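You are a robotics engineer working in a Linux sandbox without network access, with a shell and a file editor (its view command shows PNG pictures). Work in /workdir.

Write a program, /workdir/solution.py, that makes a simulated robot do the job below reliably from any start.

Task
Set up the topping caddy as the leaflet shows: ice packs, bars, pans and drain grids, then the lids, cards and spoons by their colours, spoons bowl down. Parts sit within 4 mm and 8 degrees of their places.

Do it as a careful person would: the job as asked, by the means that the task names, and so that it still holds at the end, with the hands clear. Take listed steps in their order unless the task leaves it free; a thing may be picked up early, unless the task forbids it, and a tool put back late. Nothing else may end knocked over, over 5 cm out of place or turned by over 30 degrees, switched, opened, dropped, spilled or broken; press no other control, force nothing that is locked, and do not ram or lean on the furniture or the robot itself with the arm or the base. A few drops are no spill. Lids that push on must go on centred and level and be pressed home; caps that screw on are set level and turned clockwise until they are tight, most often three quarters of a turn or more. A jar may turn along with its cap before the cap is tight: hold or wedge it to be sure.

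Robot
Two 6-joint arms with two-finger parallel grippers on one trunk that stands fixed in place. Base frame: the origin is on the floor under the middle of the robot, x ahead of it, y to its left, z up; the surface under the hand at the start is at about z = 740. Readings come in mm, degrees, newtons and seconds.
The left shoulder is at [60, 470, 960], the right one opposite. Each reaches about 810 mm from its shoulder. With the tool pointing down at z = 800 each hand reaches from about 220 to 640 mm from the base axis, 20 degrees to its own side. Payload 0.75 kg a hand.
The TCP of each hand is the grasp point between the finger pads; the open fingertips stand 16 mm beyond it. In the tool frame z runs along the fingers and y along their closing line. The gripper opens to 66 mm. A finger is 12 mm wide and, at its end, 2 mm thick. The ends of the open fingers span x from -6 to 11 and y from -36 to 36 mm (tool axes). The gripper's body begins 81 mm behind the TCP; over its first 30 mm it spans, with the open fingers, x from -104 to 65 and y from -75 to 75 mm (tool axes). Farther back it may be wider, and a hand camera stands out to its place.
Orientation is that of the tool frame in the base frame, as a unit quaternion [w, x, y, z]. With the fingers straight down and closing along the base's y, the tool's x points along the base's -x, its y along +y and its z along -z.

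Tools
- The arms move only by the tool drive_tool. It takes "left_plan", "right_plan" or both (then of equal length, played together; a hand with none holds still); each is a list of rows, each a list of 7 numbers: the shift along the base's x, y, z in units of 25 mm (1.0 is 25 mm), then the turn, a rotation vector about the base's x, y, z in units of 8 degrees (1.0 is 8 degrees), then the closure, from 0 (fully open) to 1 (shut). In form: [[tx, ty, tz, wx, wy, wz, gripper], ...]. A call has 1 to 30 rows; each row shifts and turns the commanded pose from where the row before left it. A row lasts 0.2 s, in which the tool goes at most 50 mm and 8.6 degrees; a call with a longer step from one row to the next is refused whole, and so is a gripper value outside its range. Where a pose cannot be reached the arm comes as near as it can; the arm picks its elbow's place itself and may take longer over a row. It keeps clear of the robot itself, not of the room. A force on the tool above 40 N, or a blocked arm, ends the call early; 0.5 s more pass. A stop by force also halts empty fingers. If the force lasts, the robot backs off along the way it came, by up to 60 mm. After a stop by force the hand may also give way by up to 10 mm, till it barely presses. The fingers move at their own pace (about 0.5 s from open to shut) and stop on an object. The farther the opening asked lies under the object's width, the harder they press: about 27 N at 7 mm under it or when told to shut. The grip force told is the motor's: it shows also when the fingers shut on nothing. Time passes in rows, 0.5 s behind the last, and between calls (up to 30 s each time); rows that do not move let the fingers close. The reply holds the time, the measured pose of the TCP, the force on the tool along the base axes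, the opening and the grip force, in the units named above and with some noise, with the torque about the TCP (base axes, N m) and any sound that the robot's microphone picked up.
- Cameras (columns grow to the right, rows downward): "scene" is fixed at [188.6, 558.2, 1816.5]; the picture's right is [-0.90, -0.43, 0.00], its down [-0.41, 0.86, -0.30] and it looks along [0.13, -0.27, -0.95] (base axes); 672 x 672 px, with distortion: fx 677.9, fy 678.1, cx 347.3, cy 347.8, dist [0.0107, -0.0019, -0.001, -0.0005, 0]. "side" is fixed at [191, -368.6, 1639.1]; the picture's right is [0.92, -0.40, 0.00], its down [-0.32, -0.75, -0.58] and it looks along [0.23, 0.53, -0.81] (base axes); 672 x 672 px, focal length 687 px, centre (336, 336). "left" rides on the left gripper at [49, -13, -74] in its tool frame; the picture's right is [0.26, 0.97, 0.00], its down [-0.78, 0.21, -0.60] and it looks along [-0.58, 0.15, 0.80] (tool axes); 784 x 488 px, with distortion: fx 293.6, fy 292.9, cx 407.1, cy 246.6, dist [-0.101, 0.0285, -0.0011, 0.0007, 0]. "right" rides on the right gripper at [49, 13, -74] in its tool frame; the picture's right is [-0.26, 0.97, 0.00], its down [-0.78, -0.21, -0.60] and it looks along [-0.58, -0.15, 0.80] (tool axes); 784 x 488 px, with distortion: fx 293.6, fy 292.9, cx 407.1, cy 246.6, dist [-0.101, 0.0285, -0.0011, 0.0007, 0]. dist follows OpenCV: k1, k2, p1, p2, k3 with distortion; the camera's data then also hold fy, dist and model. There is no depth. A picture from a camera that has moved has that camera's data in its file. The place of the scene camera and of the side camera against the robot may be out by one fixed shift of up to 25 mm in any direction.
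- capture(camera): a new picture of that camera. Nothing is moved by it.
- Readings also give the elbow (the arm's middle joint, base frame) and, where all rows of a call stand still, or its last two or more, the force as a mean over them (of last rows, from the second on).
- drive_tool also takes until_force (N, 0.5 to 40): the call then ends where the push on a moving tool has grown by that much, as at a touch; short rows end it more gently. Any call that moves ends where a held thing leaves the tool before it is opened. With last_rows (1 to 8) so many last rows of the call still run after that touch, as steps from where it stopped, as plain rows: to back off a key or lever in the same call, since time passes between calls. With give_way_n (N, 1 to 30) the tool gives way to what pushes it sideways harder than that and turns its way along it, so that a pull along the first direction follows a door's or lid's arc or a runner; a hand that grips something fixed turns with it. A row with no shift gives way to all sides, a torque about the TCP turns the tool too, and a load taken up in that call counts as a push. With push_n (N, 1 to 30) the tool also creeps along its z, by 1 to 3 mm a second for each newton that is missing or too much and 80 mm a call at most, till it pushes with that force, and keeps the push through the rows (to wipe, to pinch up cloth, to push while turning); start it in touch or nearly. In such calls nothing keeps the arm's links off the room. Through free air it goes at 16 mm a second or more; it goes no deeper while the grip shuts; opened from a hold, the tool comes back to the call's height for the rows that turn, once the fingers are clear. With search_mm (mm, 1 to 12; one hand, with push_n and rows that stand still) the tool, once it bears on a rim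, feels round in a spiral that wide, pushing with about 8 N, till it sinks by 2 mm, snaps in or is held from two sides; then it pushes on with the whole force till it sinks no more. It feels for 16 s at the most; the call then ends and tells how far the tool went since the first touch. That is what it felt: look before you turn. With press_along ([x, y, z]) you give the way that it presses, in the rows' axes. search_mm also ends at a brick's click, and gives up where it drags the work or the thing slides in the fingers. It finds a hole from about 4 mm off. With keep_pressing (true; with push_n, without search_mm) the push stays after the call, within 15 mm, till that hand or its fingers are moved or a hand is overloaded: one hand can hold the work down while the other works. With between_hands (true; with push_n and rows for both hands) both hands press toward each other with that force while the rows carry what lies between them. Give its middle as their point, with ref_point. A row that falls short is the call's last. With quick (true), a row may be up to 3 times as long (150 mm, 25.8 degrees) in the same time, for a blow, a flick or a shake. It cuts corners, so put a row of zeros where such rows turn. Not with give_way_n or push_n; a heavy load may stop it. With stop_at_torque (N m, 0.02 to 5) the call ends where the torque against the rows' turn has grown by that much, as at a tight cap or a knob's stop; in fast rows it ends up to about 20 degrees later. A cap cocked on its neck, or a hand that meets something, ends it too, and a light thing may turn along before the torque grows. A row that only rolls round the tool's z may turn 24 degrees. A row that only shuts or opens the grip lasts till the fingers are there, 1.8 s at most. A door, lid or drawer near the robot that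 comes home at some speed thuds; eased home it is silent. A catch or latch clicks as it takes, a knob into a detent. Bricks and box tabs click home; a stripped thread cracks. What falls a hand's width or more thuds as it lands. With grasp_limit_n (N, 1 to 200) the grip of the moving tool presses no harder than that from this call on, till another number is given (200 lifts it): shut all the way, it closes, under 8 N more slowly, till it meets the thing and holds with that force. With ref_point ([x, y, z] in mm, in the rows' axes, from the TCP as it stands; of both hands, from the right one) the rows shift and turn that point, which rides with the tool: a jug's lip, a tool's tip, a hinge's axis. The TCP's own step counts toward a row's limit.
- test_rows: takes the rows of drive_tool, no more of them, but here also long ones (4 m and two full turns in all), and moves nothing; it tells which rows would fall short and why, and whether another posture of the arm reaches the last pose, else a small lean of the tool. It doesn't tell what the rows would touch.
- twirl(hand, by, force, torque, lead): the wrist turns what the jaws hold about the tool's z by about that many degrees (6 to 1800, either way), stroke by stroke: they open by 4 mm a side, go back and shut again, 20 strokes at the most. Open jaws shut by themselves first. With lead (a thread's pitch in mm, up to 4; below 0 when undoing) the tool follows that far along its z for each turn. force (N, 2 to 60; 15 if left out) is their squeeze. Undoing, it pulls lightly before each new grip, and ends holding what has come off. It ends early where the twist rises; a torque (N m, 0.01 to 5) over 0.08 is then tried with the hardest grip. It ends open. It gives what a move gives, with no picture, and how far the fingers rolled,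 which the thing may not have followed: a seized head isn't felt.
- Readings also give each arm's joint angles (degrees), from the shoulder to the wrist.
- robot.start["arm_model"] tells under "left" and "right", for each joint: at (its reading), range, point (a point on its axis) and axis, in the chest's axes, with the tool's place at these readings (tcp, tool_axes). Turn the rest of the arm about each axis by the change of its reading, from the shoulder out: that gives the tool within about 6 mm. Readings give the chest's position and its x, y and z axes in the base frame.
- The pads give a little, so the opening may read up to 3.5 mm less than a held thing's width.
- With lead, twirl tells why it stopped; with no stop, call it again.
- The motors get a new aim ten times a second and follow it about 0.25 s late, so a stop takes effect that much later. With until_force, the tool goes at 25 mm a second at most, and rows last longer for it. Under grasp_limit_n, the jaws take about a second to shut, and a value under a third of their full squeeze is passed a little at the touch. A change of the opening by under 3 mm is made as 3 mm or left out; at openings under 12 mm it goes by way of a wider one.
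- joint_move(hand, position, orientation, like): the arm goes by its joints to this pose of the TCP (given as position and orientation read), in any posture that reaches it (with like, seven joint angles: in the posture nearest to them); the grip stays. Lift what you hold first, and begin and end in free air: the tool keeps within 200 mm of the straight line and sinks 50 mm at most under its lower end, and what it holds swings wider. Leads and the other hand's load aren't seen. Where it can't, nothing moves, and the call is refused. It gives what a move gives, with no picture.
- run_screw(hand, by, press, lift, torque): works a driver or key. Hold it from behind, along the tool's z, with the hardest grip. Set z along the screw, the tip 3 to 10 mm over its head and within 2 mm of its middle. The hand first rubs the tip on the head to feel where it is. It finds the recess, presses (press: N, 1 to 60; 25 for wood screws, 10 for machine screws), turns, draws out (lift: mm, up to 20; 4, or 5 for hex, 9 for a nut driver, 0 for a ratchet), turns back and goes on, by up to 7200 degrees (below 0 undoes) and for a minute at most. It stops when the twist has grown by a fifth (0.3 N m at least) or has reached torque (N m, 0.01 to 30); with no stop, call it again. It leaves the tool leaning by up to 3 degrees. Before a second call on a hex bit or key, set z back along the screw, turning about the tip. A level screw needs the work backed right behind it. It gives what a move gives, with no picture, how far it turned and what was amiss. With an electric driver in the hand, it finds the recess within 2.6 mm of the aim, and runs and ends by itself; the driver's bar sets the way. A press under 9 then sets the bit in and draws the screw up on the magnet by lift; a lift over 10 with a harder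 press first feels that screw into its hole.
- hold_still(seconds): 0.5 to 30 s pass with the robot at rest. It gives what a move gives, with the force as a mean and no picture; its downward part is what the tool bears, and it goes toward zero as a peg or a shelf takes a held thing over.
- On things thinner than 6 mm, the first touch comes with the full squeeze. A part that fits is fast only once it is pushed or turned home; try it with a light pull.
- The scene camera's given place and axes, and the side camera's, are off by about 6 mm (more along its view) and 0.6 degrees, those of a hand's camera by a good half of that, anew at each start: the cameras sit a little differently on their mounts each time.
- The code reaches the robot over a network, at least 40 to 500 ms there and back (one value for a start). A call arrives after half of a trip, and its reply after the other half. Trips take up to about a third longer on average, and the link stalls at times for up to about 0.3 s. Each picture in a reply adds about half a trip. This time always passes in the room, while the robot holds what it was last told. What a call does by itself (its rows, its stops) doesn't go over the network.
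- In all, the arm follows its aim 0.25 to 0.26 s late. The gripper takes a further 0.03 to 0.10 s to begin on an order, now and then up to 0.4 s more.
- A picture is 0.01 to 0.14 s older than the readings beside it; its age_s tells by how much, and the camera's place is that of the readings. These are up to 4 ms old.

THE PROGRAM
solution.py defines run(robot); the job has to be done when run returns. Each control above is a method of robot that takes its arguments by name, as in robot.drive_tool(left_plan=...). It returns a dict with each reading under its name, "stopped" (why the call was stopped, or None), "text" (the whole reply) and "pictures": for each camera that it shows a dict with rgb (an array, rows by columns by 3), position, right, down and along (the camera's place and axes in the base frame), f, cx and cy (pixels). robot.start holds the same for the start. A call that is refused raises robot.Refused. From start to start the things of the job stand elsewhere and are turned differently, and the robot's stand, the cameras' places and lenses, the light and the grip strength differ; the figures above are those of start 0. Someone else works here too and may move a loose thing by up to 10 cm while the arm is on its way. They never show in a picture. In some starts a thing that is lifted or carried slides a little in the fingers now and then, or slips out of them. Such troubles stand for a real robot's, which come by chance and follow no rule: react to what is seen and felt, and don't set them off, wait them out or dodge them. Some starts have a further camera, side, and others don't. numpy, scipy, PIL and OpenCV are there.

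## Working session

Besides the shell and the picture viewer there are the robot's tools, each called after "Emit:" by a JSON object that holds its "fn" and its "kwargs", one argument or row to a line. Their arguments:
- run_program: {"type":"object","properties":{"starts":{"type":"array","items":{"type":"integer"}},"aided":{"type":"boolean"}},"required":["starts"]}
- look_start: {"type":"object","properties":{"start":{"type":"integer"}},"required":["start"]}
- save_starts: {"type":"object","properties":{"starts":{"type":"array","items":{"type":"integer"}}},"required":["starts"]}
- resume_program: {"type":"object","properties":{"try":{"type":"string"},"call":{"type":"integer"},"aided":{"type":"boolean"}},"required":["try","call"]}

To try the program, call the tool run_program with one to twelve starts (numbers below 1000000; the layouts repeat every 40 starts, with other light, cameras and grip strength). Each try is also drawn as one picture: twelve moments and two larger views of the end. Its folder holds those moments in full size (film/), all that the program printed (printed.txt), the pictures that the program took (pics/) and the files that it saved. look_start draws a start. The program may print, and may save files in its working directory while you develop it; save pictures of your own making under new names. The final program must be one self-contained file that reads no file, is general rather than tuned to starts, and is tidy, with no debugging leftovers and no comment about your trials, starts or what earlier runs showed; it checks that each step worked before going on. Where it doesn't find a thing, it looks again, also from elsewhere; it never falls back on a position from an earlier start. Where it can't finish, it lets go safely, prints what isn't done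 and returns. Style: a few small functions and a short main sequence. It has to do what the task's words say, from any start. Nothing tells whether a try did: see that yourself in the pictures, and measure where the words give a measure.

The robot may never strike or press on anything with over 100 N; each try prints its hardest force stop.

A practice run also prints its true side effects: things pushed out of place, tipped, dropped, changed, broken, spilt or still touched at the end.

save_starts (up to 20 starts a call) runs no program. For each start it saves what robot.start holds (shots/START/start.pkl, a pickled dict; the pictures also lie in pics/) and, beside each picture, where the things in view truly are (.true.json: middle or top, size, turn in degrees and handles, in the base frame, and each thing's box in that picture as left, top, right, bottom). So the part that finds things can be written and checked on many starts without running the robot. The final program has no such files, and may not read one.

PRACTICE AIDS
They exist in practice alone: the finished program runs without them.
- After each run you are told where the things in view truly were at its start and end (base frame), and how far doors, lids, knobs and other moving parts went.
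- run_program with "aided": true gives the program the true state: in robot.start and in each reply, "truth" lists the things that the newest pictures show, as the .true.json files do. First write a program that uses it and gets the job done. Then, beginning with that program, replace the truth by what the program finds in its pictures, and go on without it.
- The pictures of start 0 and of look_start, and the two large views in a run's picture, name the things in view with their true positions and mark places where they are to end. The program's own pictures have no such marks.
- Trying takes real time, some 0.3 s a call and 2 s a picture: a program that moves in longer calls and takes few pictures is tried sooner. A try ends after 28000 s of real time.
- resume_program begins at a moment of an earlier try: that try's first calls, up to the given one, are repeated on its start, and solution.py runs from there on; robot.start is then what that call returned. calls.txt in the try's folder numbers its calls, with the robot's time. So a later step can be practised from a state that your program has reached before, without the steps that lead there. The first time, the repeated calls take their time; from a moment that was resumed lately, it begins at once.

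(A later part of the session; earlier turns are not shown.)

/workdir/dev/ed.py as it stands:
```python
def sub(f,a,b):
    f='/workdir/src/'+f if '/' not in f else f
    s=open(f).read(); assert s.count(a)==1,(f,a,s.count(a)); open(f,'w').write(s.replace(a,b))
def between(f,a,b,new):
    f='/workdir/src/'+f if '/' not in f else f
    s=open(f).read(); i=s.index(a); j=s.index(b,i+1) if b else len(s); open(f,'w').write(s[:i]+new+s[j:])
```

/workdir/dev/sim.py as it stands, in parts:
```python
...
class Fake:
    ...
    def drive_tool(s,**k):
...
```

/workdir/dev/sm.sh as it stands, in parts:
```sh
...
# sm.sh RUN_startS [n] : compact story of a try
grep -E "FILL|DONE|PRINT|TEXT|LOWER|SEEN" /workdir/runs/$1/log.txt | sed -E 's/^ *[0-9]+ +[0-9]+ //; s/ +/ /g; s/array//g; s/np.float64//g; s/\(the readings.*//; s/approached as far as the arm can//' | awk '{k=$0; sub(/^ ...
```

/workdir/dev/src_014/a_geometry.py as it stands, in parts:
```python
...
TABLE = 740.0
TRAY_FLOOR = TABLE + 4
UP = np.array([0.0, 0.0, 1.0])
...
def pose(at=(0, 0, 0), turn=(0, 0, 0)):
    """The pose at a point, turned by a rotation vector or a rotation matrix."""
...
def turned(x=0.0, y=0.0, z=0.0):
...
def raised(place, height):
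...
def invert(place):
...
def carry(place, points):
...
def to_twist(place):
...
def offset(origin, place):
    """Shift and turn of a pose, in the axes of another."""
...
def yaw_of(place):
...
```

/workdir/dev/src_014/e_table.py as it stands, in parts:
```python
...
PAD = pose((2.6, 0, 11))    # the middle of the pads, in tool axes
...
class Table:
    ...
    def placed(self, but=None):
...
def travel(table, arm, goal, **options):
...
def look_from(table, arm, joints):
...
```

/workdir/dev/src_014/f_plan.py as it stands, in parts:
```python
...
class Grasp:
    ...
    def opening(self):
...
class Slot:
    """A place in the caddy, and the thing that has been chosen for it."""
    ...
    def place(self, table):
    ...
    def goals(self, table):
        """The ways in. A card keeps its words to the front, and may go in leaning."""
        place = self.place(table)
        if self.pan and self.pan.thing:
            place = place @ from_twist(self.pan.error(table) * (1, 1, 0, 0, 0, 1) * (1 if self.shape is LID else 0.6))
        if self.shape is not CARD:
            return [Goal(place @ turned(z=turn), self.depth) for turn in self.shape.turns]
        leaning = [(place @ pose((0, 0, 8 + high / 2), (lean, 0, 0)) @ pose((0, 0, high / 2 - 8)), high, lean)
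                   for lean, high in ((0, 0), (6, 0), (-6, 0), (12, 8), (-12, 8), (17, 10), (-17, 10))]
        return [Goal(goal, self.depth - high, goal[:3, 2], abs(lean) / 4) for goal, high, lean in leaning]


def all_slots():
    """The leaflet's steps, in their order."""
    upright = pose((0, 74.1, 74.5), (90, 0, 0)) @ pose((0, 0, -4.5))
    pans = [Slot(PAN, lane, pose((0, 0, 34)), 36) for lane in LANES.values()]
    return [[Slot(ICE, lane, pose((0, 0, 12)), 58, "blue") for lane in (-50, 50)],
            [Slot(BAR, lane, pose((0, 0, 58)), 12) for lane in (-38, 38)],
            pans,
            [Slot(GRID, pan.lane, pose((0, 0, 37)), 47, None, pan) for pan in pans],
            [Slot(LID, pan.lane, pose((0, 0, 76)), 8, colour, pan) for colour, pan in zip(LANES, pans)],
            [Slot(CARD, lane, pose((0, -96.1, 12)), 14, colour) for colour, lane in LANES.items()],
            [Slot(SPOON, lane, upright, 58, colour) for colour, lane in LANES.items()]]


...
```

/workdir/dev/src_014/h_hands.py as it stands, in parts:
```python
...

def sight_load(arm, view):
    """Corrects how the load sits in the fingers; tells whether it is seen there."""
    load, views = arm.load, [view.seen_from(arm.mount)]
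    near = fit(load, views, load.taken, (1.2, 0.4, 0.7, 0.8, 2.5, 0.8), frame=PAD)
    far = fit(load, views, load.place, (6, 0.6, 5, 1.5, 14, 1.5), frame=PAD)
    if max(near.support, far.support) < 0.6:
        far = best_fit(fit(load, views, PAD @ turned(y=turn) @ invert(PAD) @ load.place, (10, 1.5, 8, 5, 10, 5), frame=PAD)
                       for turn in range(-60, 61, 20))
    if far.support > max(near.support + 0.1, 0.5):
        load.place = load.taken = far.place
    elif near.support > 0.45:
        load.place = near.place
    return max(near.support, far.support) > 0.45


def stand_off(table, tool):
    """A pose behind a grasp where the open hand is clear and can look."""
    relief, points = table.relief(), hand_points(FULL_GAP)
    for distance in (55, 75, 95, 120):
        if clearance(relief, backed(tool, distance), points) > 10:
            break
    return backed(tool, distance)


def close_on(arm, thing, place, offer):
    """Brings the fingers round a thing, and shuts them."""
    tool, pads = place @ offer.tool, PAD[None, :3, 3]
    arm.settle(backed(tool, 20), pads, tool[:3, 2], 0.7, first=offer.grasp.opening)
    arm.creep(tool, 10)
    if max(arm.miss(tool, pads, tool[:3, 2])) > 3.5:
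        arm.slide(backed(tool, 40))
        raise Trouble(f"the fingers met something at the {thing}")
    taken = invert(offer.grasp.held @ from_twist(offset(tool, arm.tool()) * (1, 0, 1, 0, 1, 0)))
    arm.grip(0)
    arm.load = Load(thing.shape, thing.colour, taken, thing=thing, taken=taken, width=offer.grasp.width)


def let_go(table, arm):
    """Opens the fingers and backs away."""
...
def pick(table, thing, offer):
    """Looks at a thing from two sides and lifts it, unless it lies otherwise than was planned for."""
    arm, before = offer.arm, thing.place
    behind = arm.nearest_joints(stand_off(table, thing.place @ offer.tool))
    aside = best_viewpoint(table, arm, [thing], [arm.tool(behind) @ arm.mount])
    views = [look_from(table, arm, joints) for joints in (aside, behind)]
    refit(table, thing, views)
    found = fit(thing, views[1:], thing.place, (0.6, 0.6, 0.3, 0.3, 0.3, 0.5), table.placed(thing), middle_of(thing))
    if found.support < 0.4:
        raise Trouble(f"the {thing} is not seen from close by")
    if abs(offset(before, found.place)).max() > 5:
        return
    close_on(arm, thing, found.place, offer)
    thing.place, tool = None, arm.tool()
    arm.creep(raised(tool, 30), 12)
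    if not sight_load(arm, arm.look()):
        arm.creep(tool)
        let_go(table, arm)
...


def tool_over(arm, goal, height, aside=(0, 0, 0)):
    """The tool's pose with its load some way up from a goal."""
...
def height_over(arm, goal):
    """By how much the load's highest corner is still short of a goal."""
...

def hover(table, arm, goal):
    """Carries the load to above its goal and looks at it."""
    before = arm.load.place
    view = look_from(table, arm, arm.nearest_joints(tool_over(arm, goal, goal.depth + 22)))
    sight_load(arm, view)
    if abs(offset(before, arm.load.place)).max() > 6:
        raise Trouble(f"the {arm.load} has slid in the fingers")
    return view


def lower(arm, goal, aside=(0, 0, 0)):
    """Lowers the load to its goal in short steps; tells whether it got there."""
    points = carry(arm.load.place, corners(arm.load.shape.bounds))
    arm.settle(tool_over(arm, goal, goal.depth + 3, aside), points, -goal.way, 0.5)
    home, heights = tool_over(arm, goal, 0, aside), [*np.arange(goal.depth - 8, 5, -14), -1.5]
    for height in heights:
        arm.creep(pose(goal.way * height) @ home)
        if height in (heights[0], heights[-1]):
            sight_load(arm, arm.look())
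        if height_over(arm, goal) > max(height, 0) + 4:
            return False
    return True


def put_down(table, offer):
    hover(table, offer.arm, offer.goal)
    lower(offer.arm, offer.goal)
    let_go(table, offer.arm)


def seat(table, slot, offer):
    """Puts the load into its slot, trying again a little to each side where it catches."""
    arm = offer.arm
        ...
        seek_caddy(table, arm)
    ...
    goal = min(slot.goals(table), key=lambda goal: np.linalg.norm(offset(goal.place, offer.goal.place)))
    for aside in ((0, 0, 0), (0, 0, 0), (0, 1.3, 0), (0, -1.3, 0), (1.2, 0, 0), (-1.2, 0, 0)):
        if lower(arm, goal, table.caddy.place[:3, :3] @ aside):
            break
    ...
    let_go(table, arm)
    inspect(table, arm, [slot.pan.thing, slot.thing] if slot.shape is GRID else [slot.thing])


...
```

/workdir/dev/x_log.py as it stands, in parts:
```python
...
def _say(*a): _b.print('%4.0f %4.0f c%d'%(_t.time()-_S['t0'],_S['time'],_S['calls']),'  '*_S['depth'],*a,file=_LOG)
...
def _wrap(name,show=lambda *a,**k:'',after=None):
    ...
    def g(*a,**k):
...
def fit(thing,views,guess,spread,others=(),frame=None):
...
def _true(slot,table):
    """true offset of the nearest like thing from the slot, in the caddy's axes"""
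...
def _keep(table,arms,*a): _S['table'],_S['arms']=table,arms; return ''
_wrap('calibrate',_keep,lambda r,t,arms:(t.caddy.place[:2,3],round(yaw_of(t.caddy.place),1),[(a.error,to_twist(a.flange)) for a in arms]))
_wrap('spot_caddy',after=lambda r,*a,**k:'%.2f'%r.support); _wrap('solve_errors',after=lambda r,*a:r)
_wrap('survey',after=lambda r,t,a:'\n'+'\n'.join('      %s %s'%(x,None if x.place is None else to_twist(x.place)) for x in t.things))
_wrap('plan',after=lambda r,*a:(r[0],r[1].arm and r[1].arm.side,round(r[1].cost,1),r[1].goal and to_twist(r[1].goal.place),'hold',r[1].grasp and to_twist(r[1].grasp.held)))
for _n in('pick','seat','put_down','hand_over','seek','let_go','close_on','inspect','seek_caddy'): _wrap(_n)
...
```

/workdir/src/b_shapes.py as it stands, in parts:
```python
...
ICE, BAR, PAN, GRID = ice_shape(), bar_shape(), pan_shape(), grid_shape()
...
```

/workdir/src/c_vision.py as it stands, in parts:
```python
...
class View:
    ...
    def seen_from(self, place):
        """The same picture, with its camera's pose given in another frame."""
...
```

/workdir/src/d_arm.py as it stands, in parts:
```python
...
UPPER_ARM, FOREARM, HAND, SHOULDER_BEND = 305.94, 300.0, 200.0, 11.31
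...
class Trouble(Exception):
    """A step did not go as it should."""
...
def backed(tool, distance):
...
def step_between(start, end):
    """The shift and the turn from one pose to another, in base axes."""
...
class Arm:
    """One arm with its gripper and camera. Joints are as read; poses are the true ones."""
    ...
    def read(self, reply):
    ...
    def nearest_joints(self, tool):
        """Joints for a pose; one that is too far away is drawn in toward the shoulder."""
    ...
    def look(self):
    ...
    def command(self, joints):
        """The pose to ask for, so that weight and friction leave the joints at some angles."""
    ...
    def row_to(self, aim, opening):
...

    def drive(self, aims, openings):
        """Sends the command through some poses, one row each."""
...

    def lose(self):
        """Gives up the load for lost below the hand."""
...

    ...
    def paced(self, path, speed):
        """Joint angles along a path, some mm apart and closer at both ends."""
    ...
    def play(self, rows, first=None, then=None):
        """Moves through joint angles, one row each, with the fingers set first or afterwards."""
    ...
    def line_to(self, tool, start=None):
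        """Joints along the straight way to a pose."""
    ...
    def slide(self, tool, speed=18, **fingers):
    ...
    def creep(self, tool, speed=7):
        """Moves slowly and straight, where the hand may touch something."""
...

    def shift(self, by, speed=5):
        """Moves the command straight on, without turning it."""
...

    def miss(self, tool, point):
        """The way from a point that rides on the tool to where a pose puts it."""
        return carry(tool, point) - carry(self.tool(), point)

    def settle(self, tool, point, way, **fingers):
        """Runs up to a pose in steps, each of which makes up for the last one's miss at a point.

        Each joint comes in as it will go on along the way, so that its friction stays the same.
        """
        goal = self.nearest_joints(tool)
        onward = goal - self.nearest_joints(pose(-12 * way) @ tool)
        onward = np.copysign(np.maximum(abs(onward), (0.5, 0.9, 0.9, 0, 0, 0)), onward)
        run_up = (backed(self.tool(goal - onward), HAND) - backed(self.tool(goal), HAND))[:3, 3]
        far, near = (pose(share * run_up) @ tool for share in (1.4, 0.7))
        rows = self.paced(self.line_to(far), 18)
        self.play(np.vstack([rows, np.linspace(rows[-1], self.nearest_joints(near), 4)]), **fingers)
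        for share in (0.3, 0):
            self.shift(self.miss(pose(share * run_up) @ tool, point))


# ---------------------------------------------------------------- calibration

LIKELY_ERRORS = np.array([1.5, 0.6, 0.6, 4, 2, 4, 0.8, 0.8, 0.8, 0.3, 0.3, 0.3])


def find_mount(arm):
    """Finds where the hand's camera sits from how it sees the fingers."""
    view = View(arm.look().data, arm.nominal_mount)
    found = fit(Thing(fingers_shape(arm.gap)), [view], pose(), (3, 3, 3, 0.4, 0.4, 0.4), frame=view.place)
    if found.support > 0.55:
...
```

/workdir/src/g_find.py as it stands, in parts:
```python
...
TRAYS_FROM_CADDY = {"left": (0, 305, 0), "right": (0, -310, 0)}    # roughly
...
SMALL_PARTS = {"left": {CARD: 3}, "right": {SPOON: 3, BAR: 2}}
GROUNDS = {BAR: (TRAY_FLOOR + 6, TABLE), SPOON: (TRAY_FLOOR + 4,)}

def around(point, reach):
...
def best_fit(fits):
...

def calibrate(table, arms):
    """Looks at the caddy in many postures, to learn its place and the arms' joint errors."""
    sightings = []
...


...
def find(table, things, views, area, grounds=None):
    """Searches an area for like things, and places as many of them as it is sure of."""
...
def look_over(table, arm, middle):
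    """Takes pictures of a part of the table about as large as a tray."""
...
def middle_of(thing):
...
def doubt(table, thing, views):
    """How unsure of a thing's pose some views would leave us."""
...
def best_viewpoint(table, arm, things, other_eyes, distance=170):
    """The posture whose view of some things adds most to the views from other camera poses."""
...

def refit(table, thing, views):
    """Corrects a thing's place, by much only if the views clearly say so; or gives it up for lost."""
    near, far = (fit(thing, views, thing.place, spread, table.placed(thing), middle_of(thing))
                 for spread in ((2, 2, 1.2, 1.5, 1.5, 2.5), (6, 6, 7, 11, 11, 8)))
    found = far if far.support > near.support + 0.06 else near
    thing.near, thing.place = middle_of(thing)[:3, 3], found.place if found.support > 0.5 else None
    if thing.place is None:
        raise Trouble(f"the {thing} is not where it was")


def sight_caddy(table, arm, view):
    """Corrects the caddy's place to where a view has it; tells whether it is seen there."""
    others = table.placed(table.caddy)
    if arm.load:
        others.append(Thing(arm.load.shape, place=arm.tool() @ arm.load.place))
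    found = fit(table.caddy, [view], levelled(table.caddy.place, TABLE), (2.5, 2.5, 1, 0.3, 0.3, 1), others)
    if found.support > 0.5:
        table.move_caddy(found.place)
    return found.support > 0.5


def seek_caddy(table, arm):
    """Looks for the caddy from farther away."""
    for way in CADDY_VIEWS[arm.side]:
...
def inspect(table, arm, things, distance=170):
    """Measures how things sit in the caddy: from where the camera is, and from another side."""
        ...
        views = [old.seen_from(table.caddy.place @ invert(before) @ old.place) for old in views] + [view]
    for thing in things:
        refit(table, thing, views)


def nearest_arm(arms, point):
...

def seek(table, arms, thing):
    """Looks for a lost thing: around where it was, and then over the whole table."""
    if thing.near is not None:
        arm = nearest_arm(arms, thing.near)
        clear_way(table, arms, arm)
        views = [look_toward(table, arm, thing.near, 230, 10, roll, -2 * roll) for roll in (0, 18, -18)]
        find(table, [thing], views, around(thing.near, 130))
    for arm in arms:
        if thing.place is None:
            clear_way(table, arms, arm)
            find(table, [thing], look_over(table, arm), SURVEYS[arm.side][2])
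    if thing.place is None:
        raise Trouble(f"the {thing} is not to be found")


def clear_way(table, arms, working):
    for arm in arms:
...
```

View /workdir/v/a.png

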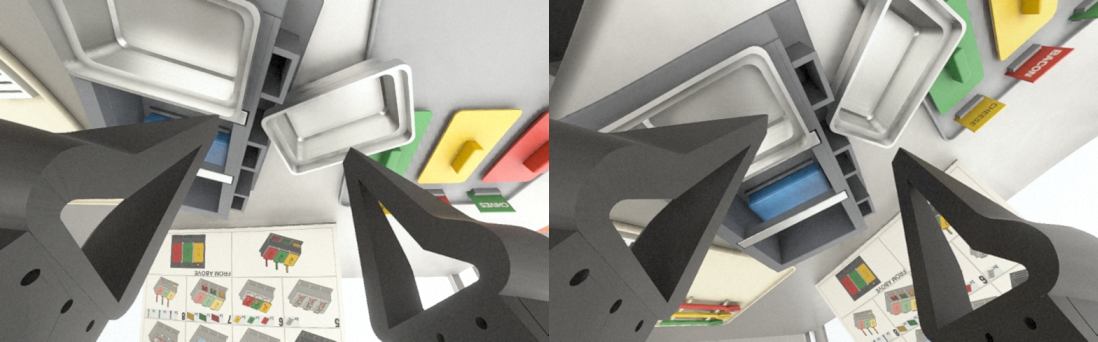

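```bash
cd /workdir; cp -r src dev/src_020; python - <<'E'
import sys; sys.path.insert(0,'dev')
from ed import *
between('d_arm.py','    def drive(self, aims, openings):','    def lose(self)','''    def drive(self, aims, openings, **pressing):
        """Sends the command through some poses, one row each."""
        steps = list(zip(aims, openings))
        for first in range(0, len(steps), 30):
            rows = [self.row_to(*step) for step in steps[first:first + 30]]
            reply = self.robot.drive_tool(**{self.side + "_plan": rows}, **pressing)
            self.read(reply)
            if reply["stopped"] or pressing or "out of reach" in reply["text"]:
                self.push *= not (reply["stopped"] or pressing)
                asked, self.aim = self.aim, self.command(self.joints)
                if self.load and "left the tool" in reply["text"]:
                    raise Trouble(f"the {self.lose()} slipped out of the {self.side} hand")
                if not pressing and (reply["stopped"] or np.linalg.norm((self.aim - asked)[:3, 3]) > 12):
                    raise Trouble(f"the {self.side} arm did not get through: {reply['stopped'] or 'out of reach'}")

''')
between('d_arm.py','    def shift(self, by','# ---------------------------------------------------------------- calibration','''    def miss(self, tool, point):
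        """The way from a point that rides on the tool to where a pose puts it."""
        return carry(tool, point) - carry(self.tool(), point)

    def go_on(self, tool, step, point, gain=0.4):
        """Steps on from about a pose without turning, making up for part of the miss at a point."""
        step = step + gain * self.miss(tool, point)
        rows = 1 + int(np.linalg.norm(step) / 5)
        aims = [pose(step * min(row / rows, 1)) @ self.aim for row in range(1, rows + 3)]
        self.drive(aims, [self.opening] * len(aims))

    def settle(self, tool, point, way, **fingers):
        """Runs up to a pose. Each joint comes in as it will go on, so its friction stays the same."""
        goal = self.nearest_joints(tool)
        onward = goal - self.nearest_joints(pose(-12 * way) @ tool)
        onward = np.copysign(np.maximum(abs(onward), (0.5, 0.9, 0.9, 0, 0, 0)), onward)
        run_up = (backed(self.tool(goal - onward), HAND) - backed(self.tool(goal), HAND))[:3, 3]
        far, near, nearer = (pose(share * run_up) @ tool for share in (1.4, 0.7, 0.3))
        rows = self.paced(self.line_to(far), 18)
        self.play(np.vstack([rows, np.linspace(rows[-1], self.nearest_joints(near), 4)]), **fingers)
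        self.go_on(near, -0.4 * run_up, point, 0.85)
        self.go_on(nearer, -0.3 * run_up, point, 0.5)

    def feel(self, way):
        """Presses lightly along a way, and feels round for an opening."""
        self.drive([self.aim] * 2, [self.opening] * 2, push_n=6, search_mm=4, press_along=list(map(float, way)))


''')
sub('f_plan.py','[Slot(GRID, pan.lane, pose((0, 0, 37)), 47,','[Slot(GRID, pan.lane, pose((0, 0, 37)), 36,')
sub('f_plan.py','if self.pan and self.pan.thing:','if self.pan and self.pan.thing and self.pan.thing.place is not None:')

between('g_find.py','def refit(table','def sight_caddy','''def refit(table, thing, views):
    """Fits a thing about its place, and moves it by much only if the views clearly say so."""
    near, far = (fit(thing, views, thing.place, spread, table.placed(thing), middle_of(thing))
                 for spread in ((2, 2, 1.2, 1.5, 1.5, 2.5), (6, 6, 7, 11, 11, 8)))
    return far if far.support > max(near.support + 0.08, SURE - 0.05) else near


def measure(table, arm, things, views, distance=170):
    """Places things by some views, with more views while in doubt. What is not seen is lost."""
    for more in (True, True, False):
        fits = [refit(table, thing, views) for thing in things]
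        if not more or min(found.support for found in fits) > SURE:
            break
        eyes = [view.place for view in views]
        views = [*views, look_from(table, arm, best_viewpoint(table, arm, things, eyes, distance))]
    for thing, found in zip(things, fits):
        thing.near, thing.place = middle_of(thing)[:3, 3], found.place if found.support > SEEN else None
    for thing in things:
        if thing.place is None:
            raise Trouble(f"the {thing} is not where it was")


''')
sub('g_find.py','''    for thing in things:
        refit(table, thing, views)
''','''    measure(table, arm, things, views, distance)
''')
sub('g_find.py','GROUNDS = {BAR','SEEN, SURE = 0.57, 0.7    # shares of a thing\'s edges that the pictures show\nGROUNDS = {BAR')
between('g_find.py','def seek(table, arms, thing):','def clear_way','''def seek(table, arms, thing):
    """Looks for a lost thing: around where it was, and then over both trays and the caddy."""
    spots = [table.caddy.place[:3, 3] + step for step in (*TRAYS_FROM_CADDY.values(), 0)]
    if thing.near is not None:
        spots = [thing.near, *sorted(spots, key=lambda spot: np.linalg.norm(spot - thing.near))]
    for spot in spots:
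        arm = nearest_arm(arms, spot)
        clear_way(table, arms, arm)
        find(table, [thing], look_over(table, arm, np.r_[spot[:2], TABLE]), around(spot, 180),
             TABLE + np.array([4, 0, 12]) + GROUNDS.get(thing.shape, [TRAY_FLOOR])[0] - TRAY_FLOOR)
        if thing.place is not None:
            return
    raise Trouble(f"the {thing} is not to be found")


''')

between('h_hands.py','def sight_load(arm, view):','def stand_off','''def fit_load(arm, views):
    """How the load sits in the fingers: about as before, unless the views clearly say otherwise."""
    load, views = arm.load, [view.seen_from(arm.mount) for view in views]
    near = fit(load, views, load.taken, (1.2, 0.4, 0.7, 0.8, 2.5, 0.8), frame=PAD)
    far = fit(load, views, load.place, (4, 0.6, 4, 1.5, 12, 1.5), frame=PAD)
    if max(near.support, far.support) < SEEN:
        far = best_fit(fit(load, views, PAD @ turned(y=turn) @ invert(PAD) @ load.place, (10, 1.5, 8, 5, 10, 5), frame=PAD)
                       for turn in range(-60, 61, 20))
    has_slid = far.support > max(near.support + (0.04 if load.colour else 0.08), SEEN)
    return far if has_slid else near, has_slid


def sight_load(arm, view, step=None):
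    """Corrects how the load sits in the fingers; tells whether it is seen there.

    In doubt the hand takes a step, if it may, and so sees the load against another background.
    """
    found, has_slid = fit_load(arm, [view])
    if step is not None and (found.support < SURE or has_slid and not arm.load.colour):
        arm.slide(pose(step) @ arm.tool())
        found, has_slid = fit_load(arm, [view, arm.look()])
    if found.support > 0.5:
        arm.load.place = found.place
    if has_slid:
        arm.load.taken = found.place
    return found.support > 0.5


''')
between('h_hands.py','def close_on(','    taken = invert','''def close_on(arm, thing, place, offer):
    """Brings the fingers round a thing, and shuts them."""
    tool, pads = place @ offer.tool, PAD[:3, 3]
    arm.settle(backed(tool, 12), pads, tool[:3, 2], first=offer.grasp.opening)
    arm.go_on(backed(tool, 12), 12 * tool[:3, 2], pads)
    if arm.miss(tool, pads) @ tool[:3, 2] > 1.2:
        arm.go_on(tool, 0, pads, 0.8)
    if np.linalg.norm(arm.miss(tool, pads)) > 3.5:
        arm.slide(backed(tool, 40))
        raise Trouble(f"the fingers met something at the {thing}")
''')
sub('h_hands.py','''    refit(table, thing, views)
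    found = fit(thing, views[1:]''','''    measure(table, arm, [thing], views)
    found = fit(thing, views[1:]''')
sub('h_hands.py','''    close_on(arm, thing, found.place, offer)
    thing.place''','''    if np.linalg.norm(offset(arm.tool(behind), arm.tool())) > 12:
        travel(table, arm, behind)
    close_on(arm, thing, found.place, offer)
    thing.place''')
sub('h_hands.py','if not sight_load(arm, arm.look()):\n        arm.creep(tool)','if not sight_load(arm, arm.look(), 30 * UP):\n        arm.creep(tool)')
between('h_hands.py','def hover(','def put_down','''def hover(table, arm, goal):
    """Carries the load to above its goal and looks at it."""
    before = arm.load.place
    view = look_from(table, arm, arm.nearest_joints(tool_over(arm, goal, goal.depth + 22)))
    sight_load(arm, view, 30 * UP)
    if abs(offset(before, arm.load.place)).max() > 8:
        raise Trouble(f"the {arm.load} has slid in the fingers")
    return view


def shortfall(arm, goal):
    """How far the load is from down at its goal. Only a coloured load stands out well enough to look."""
    if arm.load.colour:
        sight_load(arm, arm.look())
    return height_over(arm, goal)


def lower(arm, goal):
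    """Lowers the load to its goal, feeling for the way in if it catches; tells whether it got there."""
    foot, home = carry(arm.load.place, arm.load.shape.bounds.mean(0)), tool_over(arm, goal, 0)
    heights = [goal.depth + 2.5, *np.arange(goal.depth - 5, 4, -12), -1.5]
    arm.settle(pose(goal.way * heights[0]) @ home, foot, -goal.way)
    for before, height in itertools.pairwise(heights):
        arm.go_on(pose(goal.way * before) @ home, goal.way * (height - before), foot)
        reached = shortfall(arm, goal) if height in (heights[1], -1.5) else height_over(arm, goal)
        if reached > max(height, 0) + 3.2:
            arm.feel(-goal.way)
            return shortfall(arm, goal) < 3.2
    return True


''')
between('h_hands.py','    for aside in ((0, 0, 0)','    inspect(table, arm, [slot.pan','''    if not lower(arm, goal):
        arm.creep(raised(arm.tool(), goal.depth + 20), 10)
        raise Trouble(f"the {slot.thing} did not go in")
    let_go(table, arm)
    slot.thing.place = goal.place
''')
sub('i_job.py','        calibrate(table, arms)\n','')
s=open('dev/x_log.py').read()
s=s.replace("_wrap('spot_caddy',after=lambda r,*a,**k:'%.2f'%r.support); _wrap('solve_errors',after=lambda r,*a:r)","_wrap('spot_caddy',after=lambda r,*a,**k:'%.2f'%r.support)")
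s=s.replace("_wrap('calibrate',_keep,lambda r,t,arms:(t.caddy.place[:2,3],round(yaw_of(t.caddy.place),1),[(a.error,to_twist(a.flange)) for a in arms]))\n","")
s=s.replace("_wrap('survey',after=lambda r,t,a:'\\n'+","_wrap('survey',_keep,after=lambda r,t,a:str([(x.error,to_twist(x.flange)) for x in a])+'\\n'+")
s=s.replace("_KEY={","""_go=Arm.go_on
def _g2(s,tool,step,point,*a):
    try: _go(s,tool,step,point,*a)
    finally: _say(s.side[0].upper(),'go_on %.0f'%np.linalg.norm(step),'miss',-s.miss(pose(step*np.ones(3))@tool,point),step_between(tool,s.tool())[3:],'F',np.round(_S['reply'][s.side+'_contact_force']).astype(int))
Arm.go_on=_g2
_feel=Arm.feel
def _fe(s,way):
    a=s.tool(); t=_S['time']
    try: _feel(s,way)
    finally: _say('FEEL',s.load,'%.0fs'%(_S['time']-t),step_between(a,s.tool()),'F',np.round(_S['reply'][s.side+'_contact_force']).astype(int),_S['reply']['text'].split('\\n')[0][:230])
Arm.feel=_fe
_KEY={""")
open('dev/x_log.py','w').write(s)
E
sed -i 's/LOWER|SEEN/LOWER|SEEN|FEEL/' dev/sm.sh
cat > dev/x_feel.py <<'E'
LOOSE=1
_all=all_slots
def all_slots():
    s=_all(); return [s[1],[s[2][1]],[s[4][1]],[s[5][0]],[s[6][0]]]
_lower=lower; _N={}
def lower(arm,goal):
    sh=arm.load.shape; rng=np.random.default_rng(_S['calls'])
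    if _S['slot'].thing is arm.load.thing and goal.depth>6 and not _N.get(arm.load.thing):
        _N[arm.load.thing]=1
        for i in range({BAR:3,PAN:2}.get(sh,5)):
            a=rng.uniform(0,6.28); r=rng.uniform(1.5,2.8)+1.5*(sh is PAN); d=np.array([np.cos(a),np.sin(a),0])*r
            _say('TRIAL',str(arm.load),d)
            _lower(arm,replace(goal,place=pose(_S['table'].caddy.place[:3,:3]@d)@goal.place))
            if not arm.load.colour: arm.look()
            _say('TRUE',str(arm.load),_true(_S['slot'],_S['table']))
            arm.creep(raised(arm.tool(),goal.depth+20),10); v=arm.look(); sight_load(arm,v,30*UP); sight_caddy(_S['table'],arm,v)
            goal=min(_S['slot'].goals(_S['table']),key=lambda g:np.linalg.norm(offset(g.place,goal.place)))
    return _lower(arm,goal)
E
python dev/build.py x_log.py x_feel.py x_guard.py x_lim.py; cd dev; timeout 300 python sim.py 1
```

```text
1905 lines
the yellow spoon did not go in
the yellow spoon did not go in
the yellow spoon did not go in
the yellow spoon did not go in
the yellow spoon did not go in
the yellow spoon did not go in
the yellow spoon did not go in
the yellow spoon did not go in
the yellow spoon did not go in
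the yellow spoon did not go in
the yellow spoon did not go in
the yellow spoon did not go in
1 39 40 36 36 20 20 21 20 20 38 17 17 18 18 18 19 XX 35 36 calls 612 pics 195 rows 5384 52s {'touch drain grid seat/let_go -5': 1}
```

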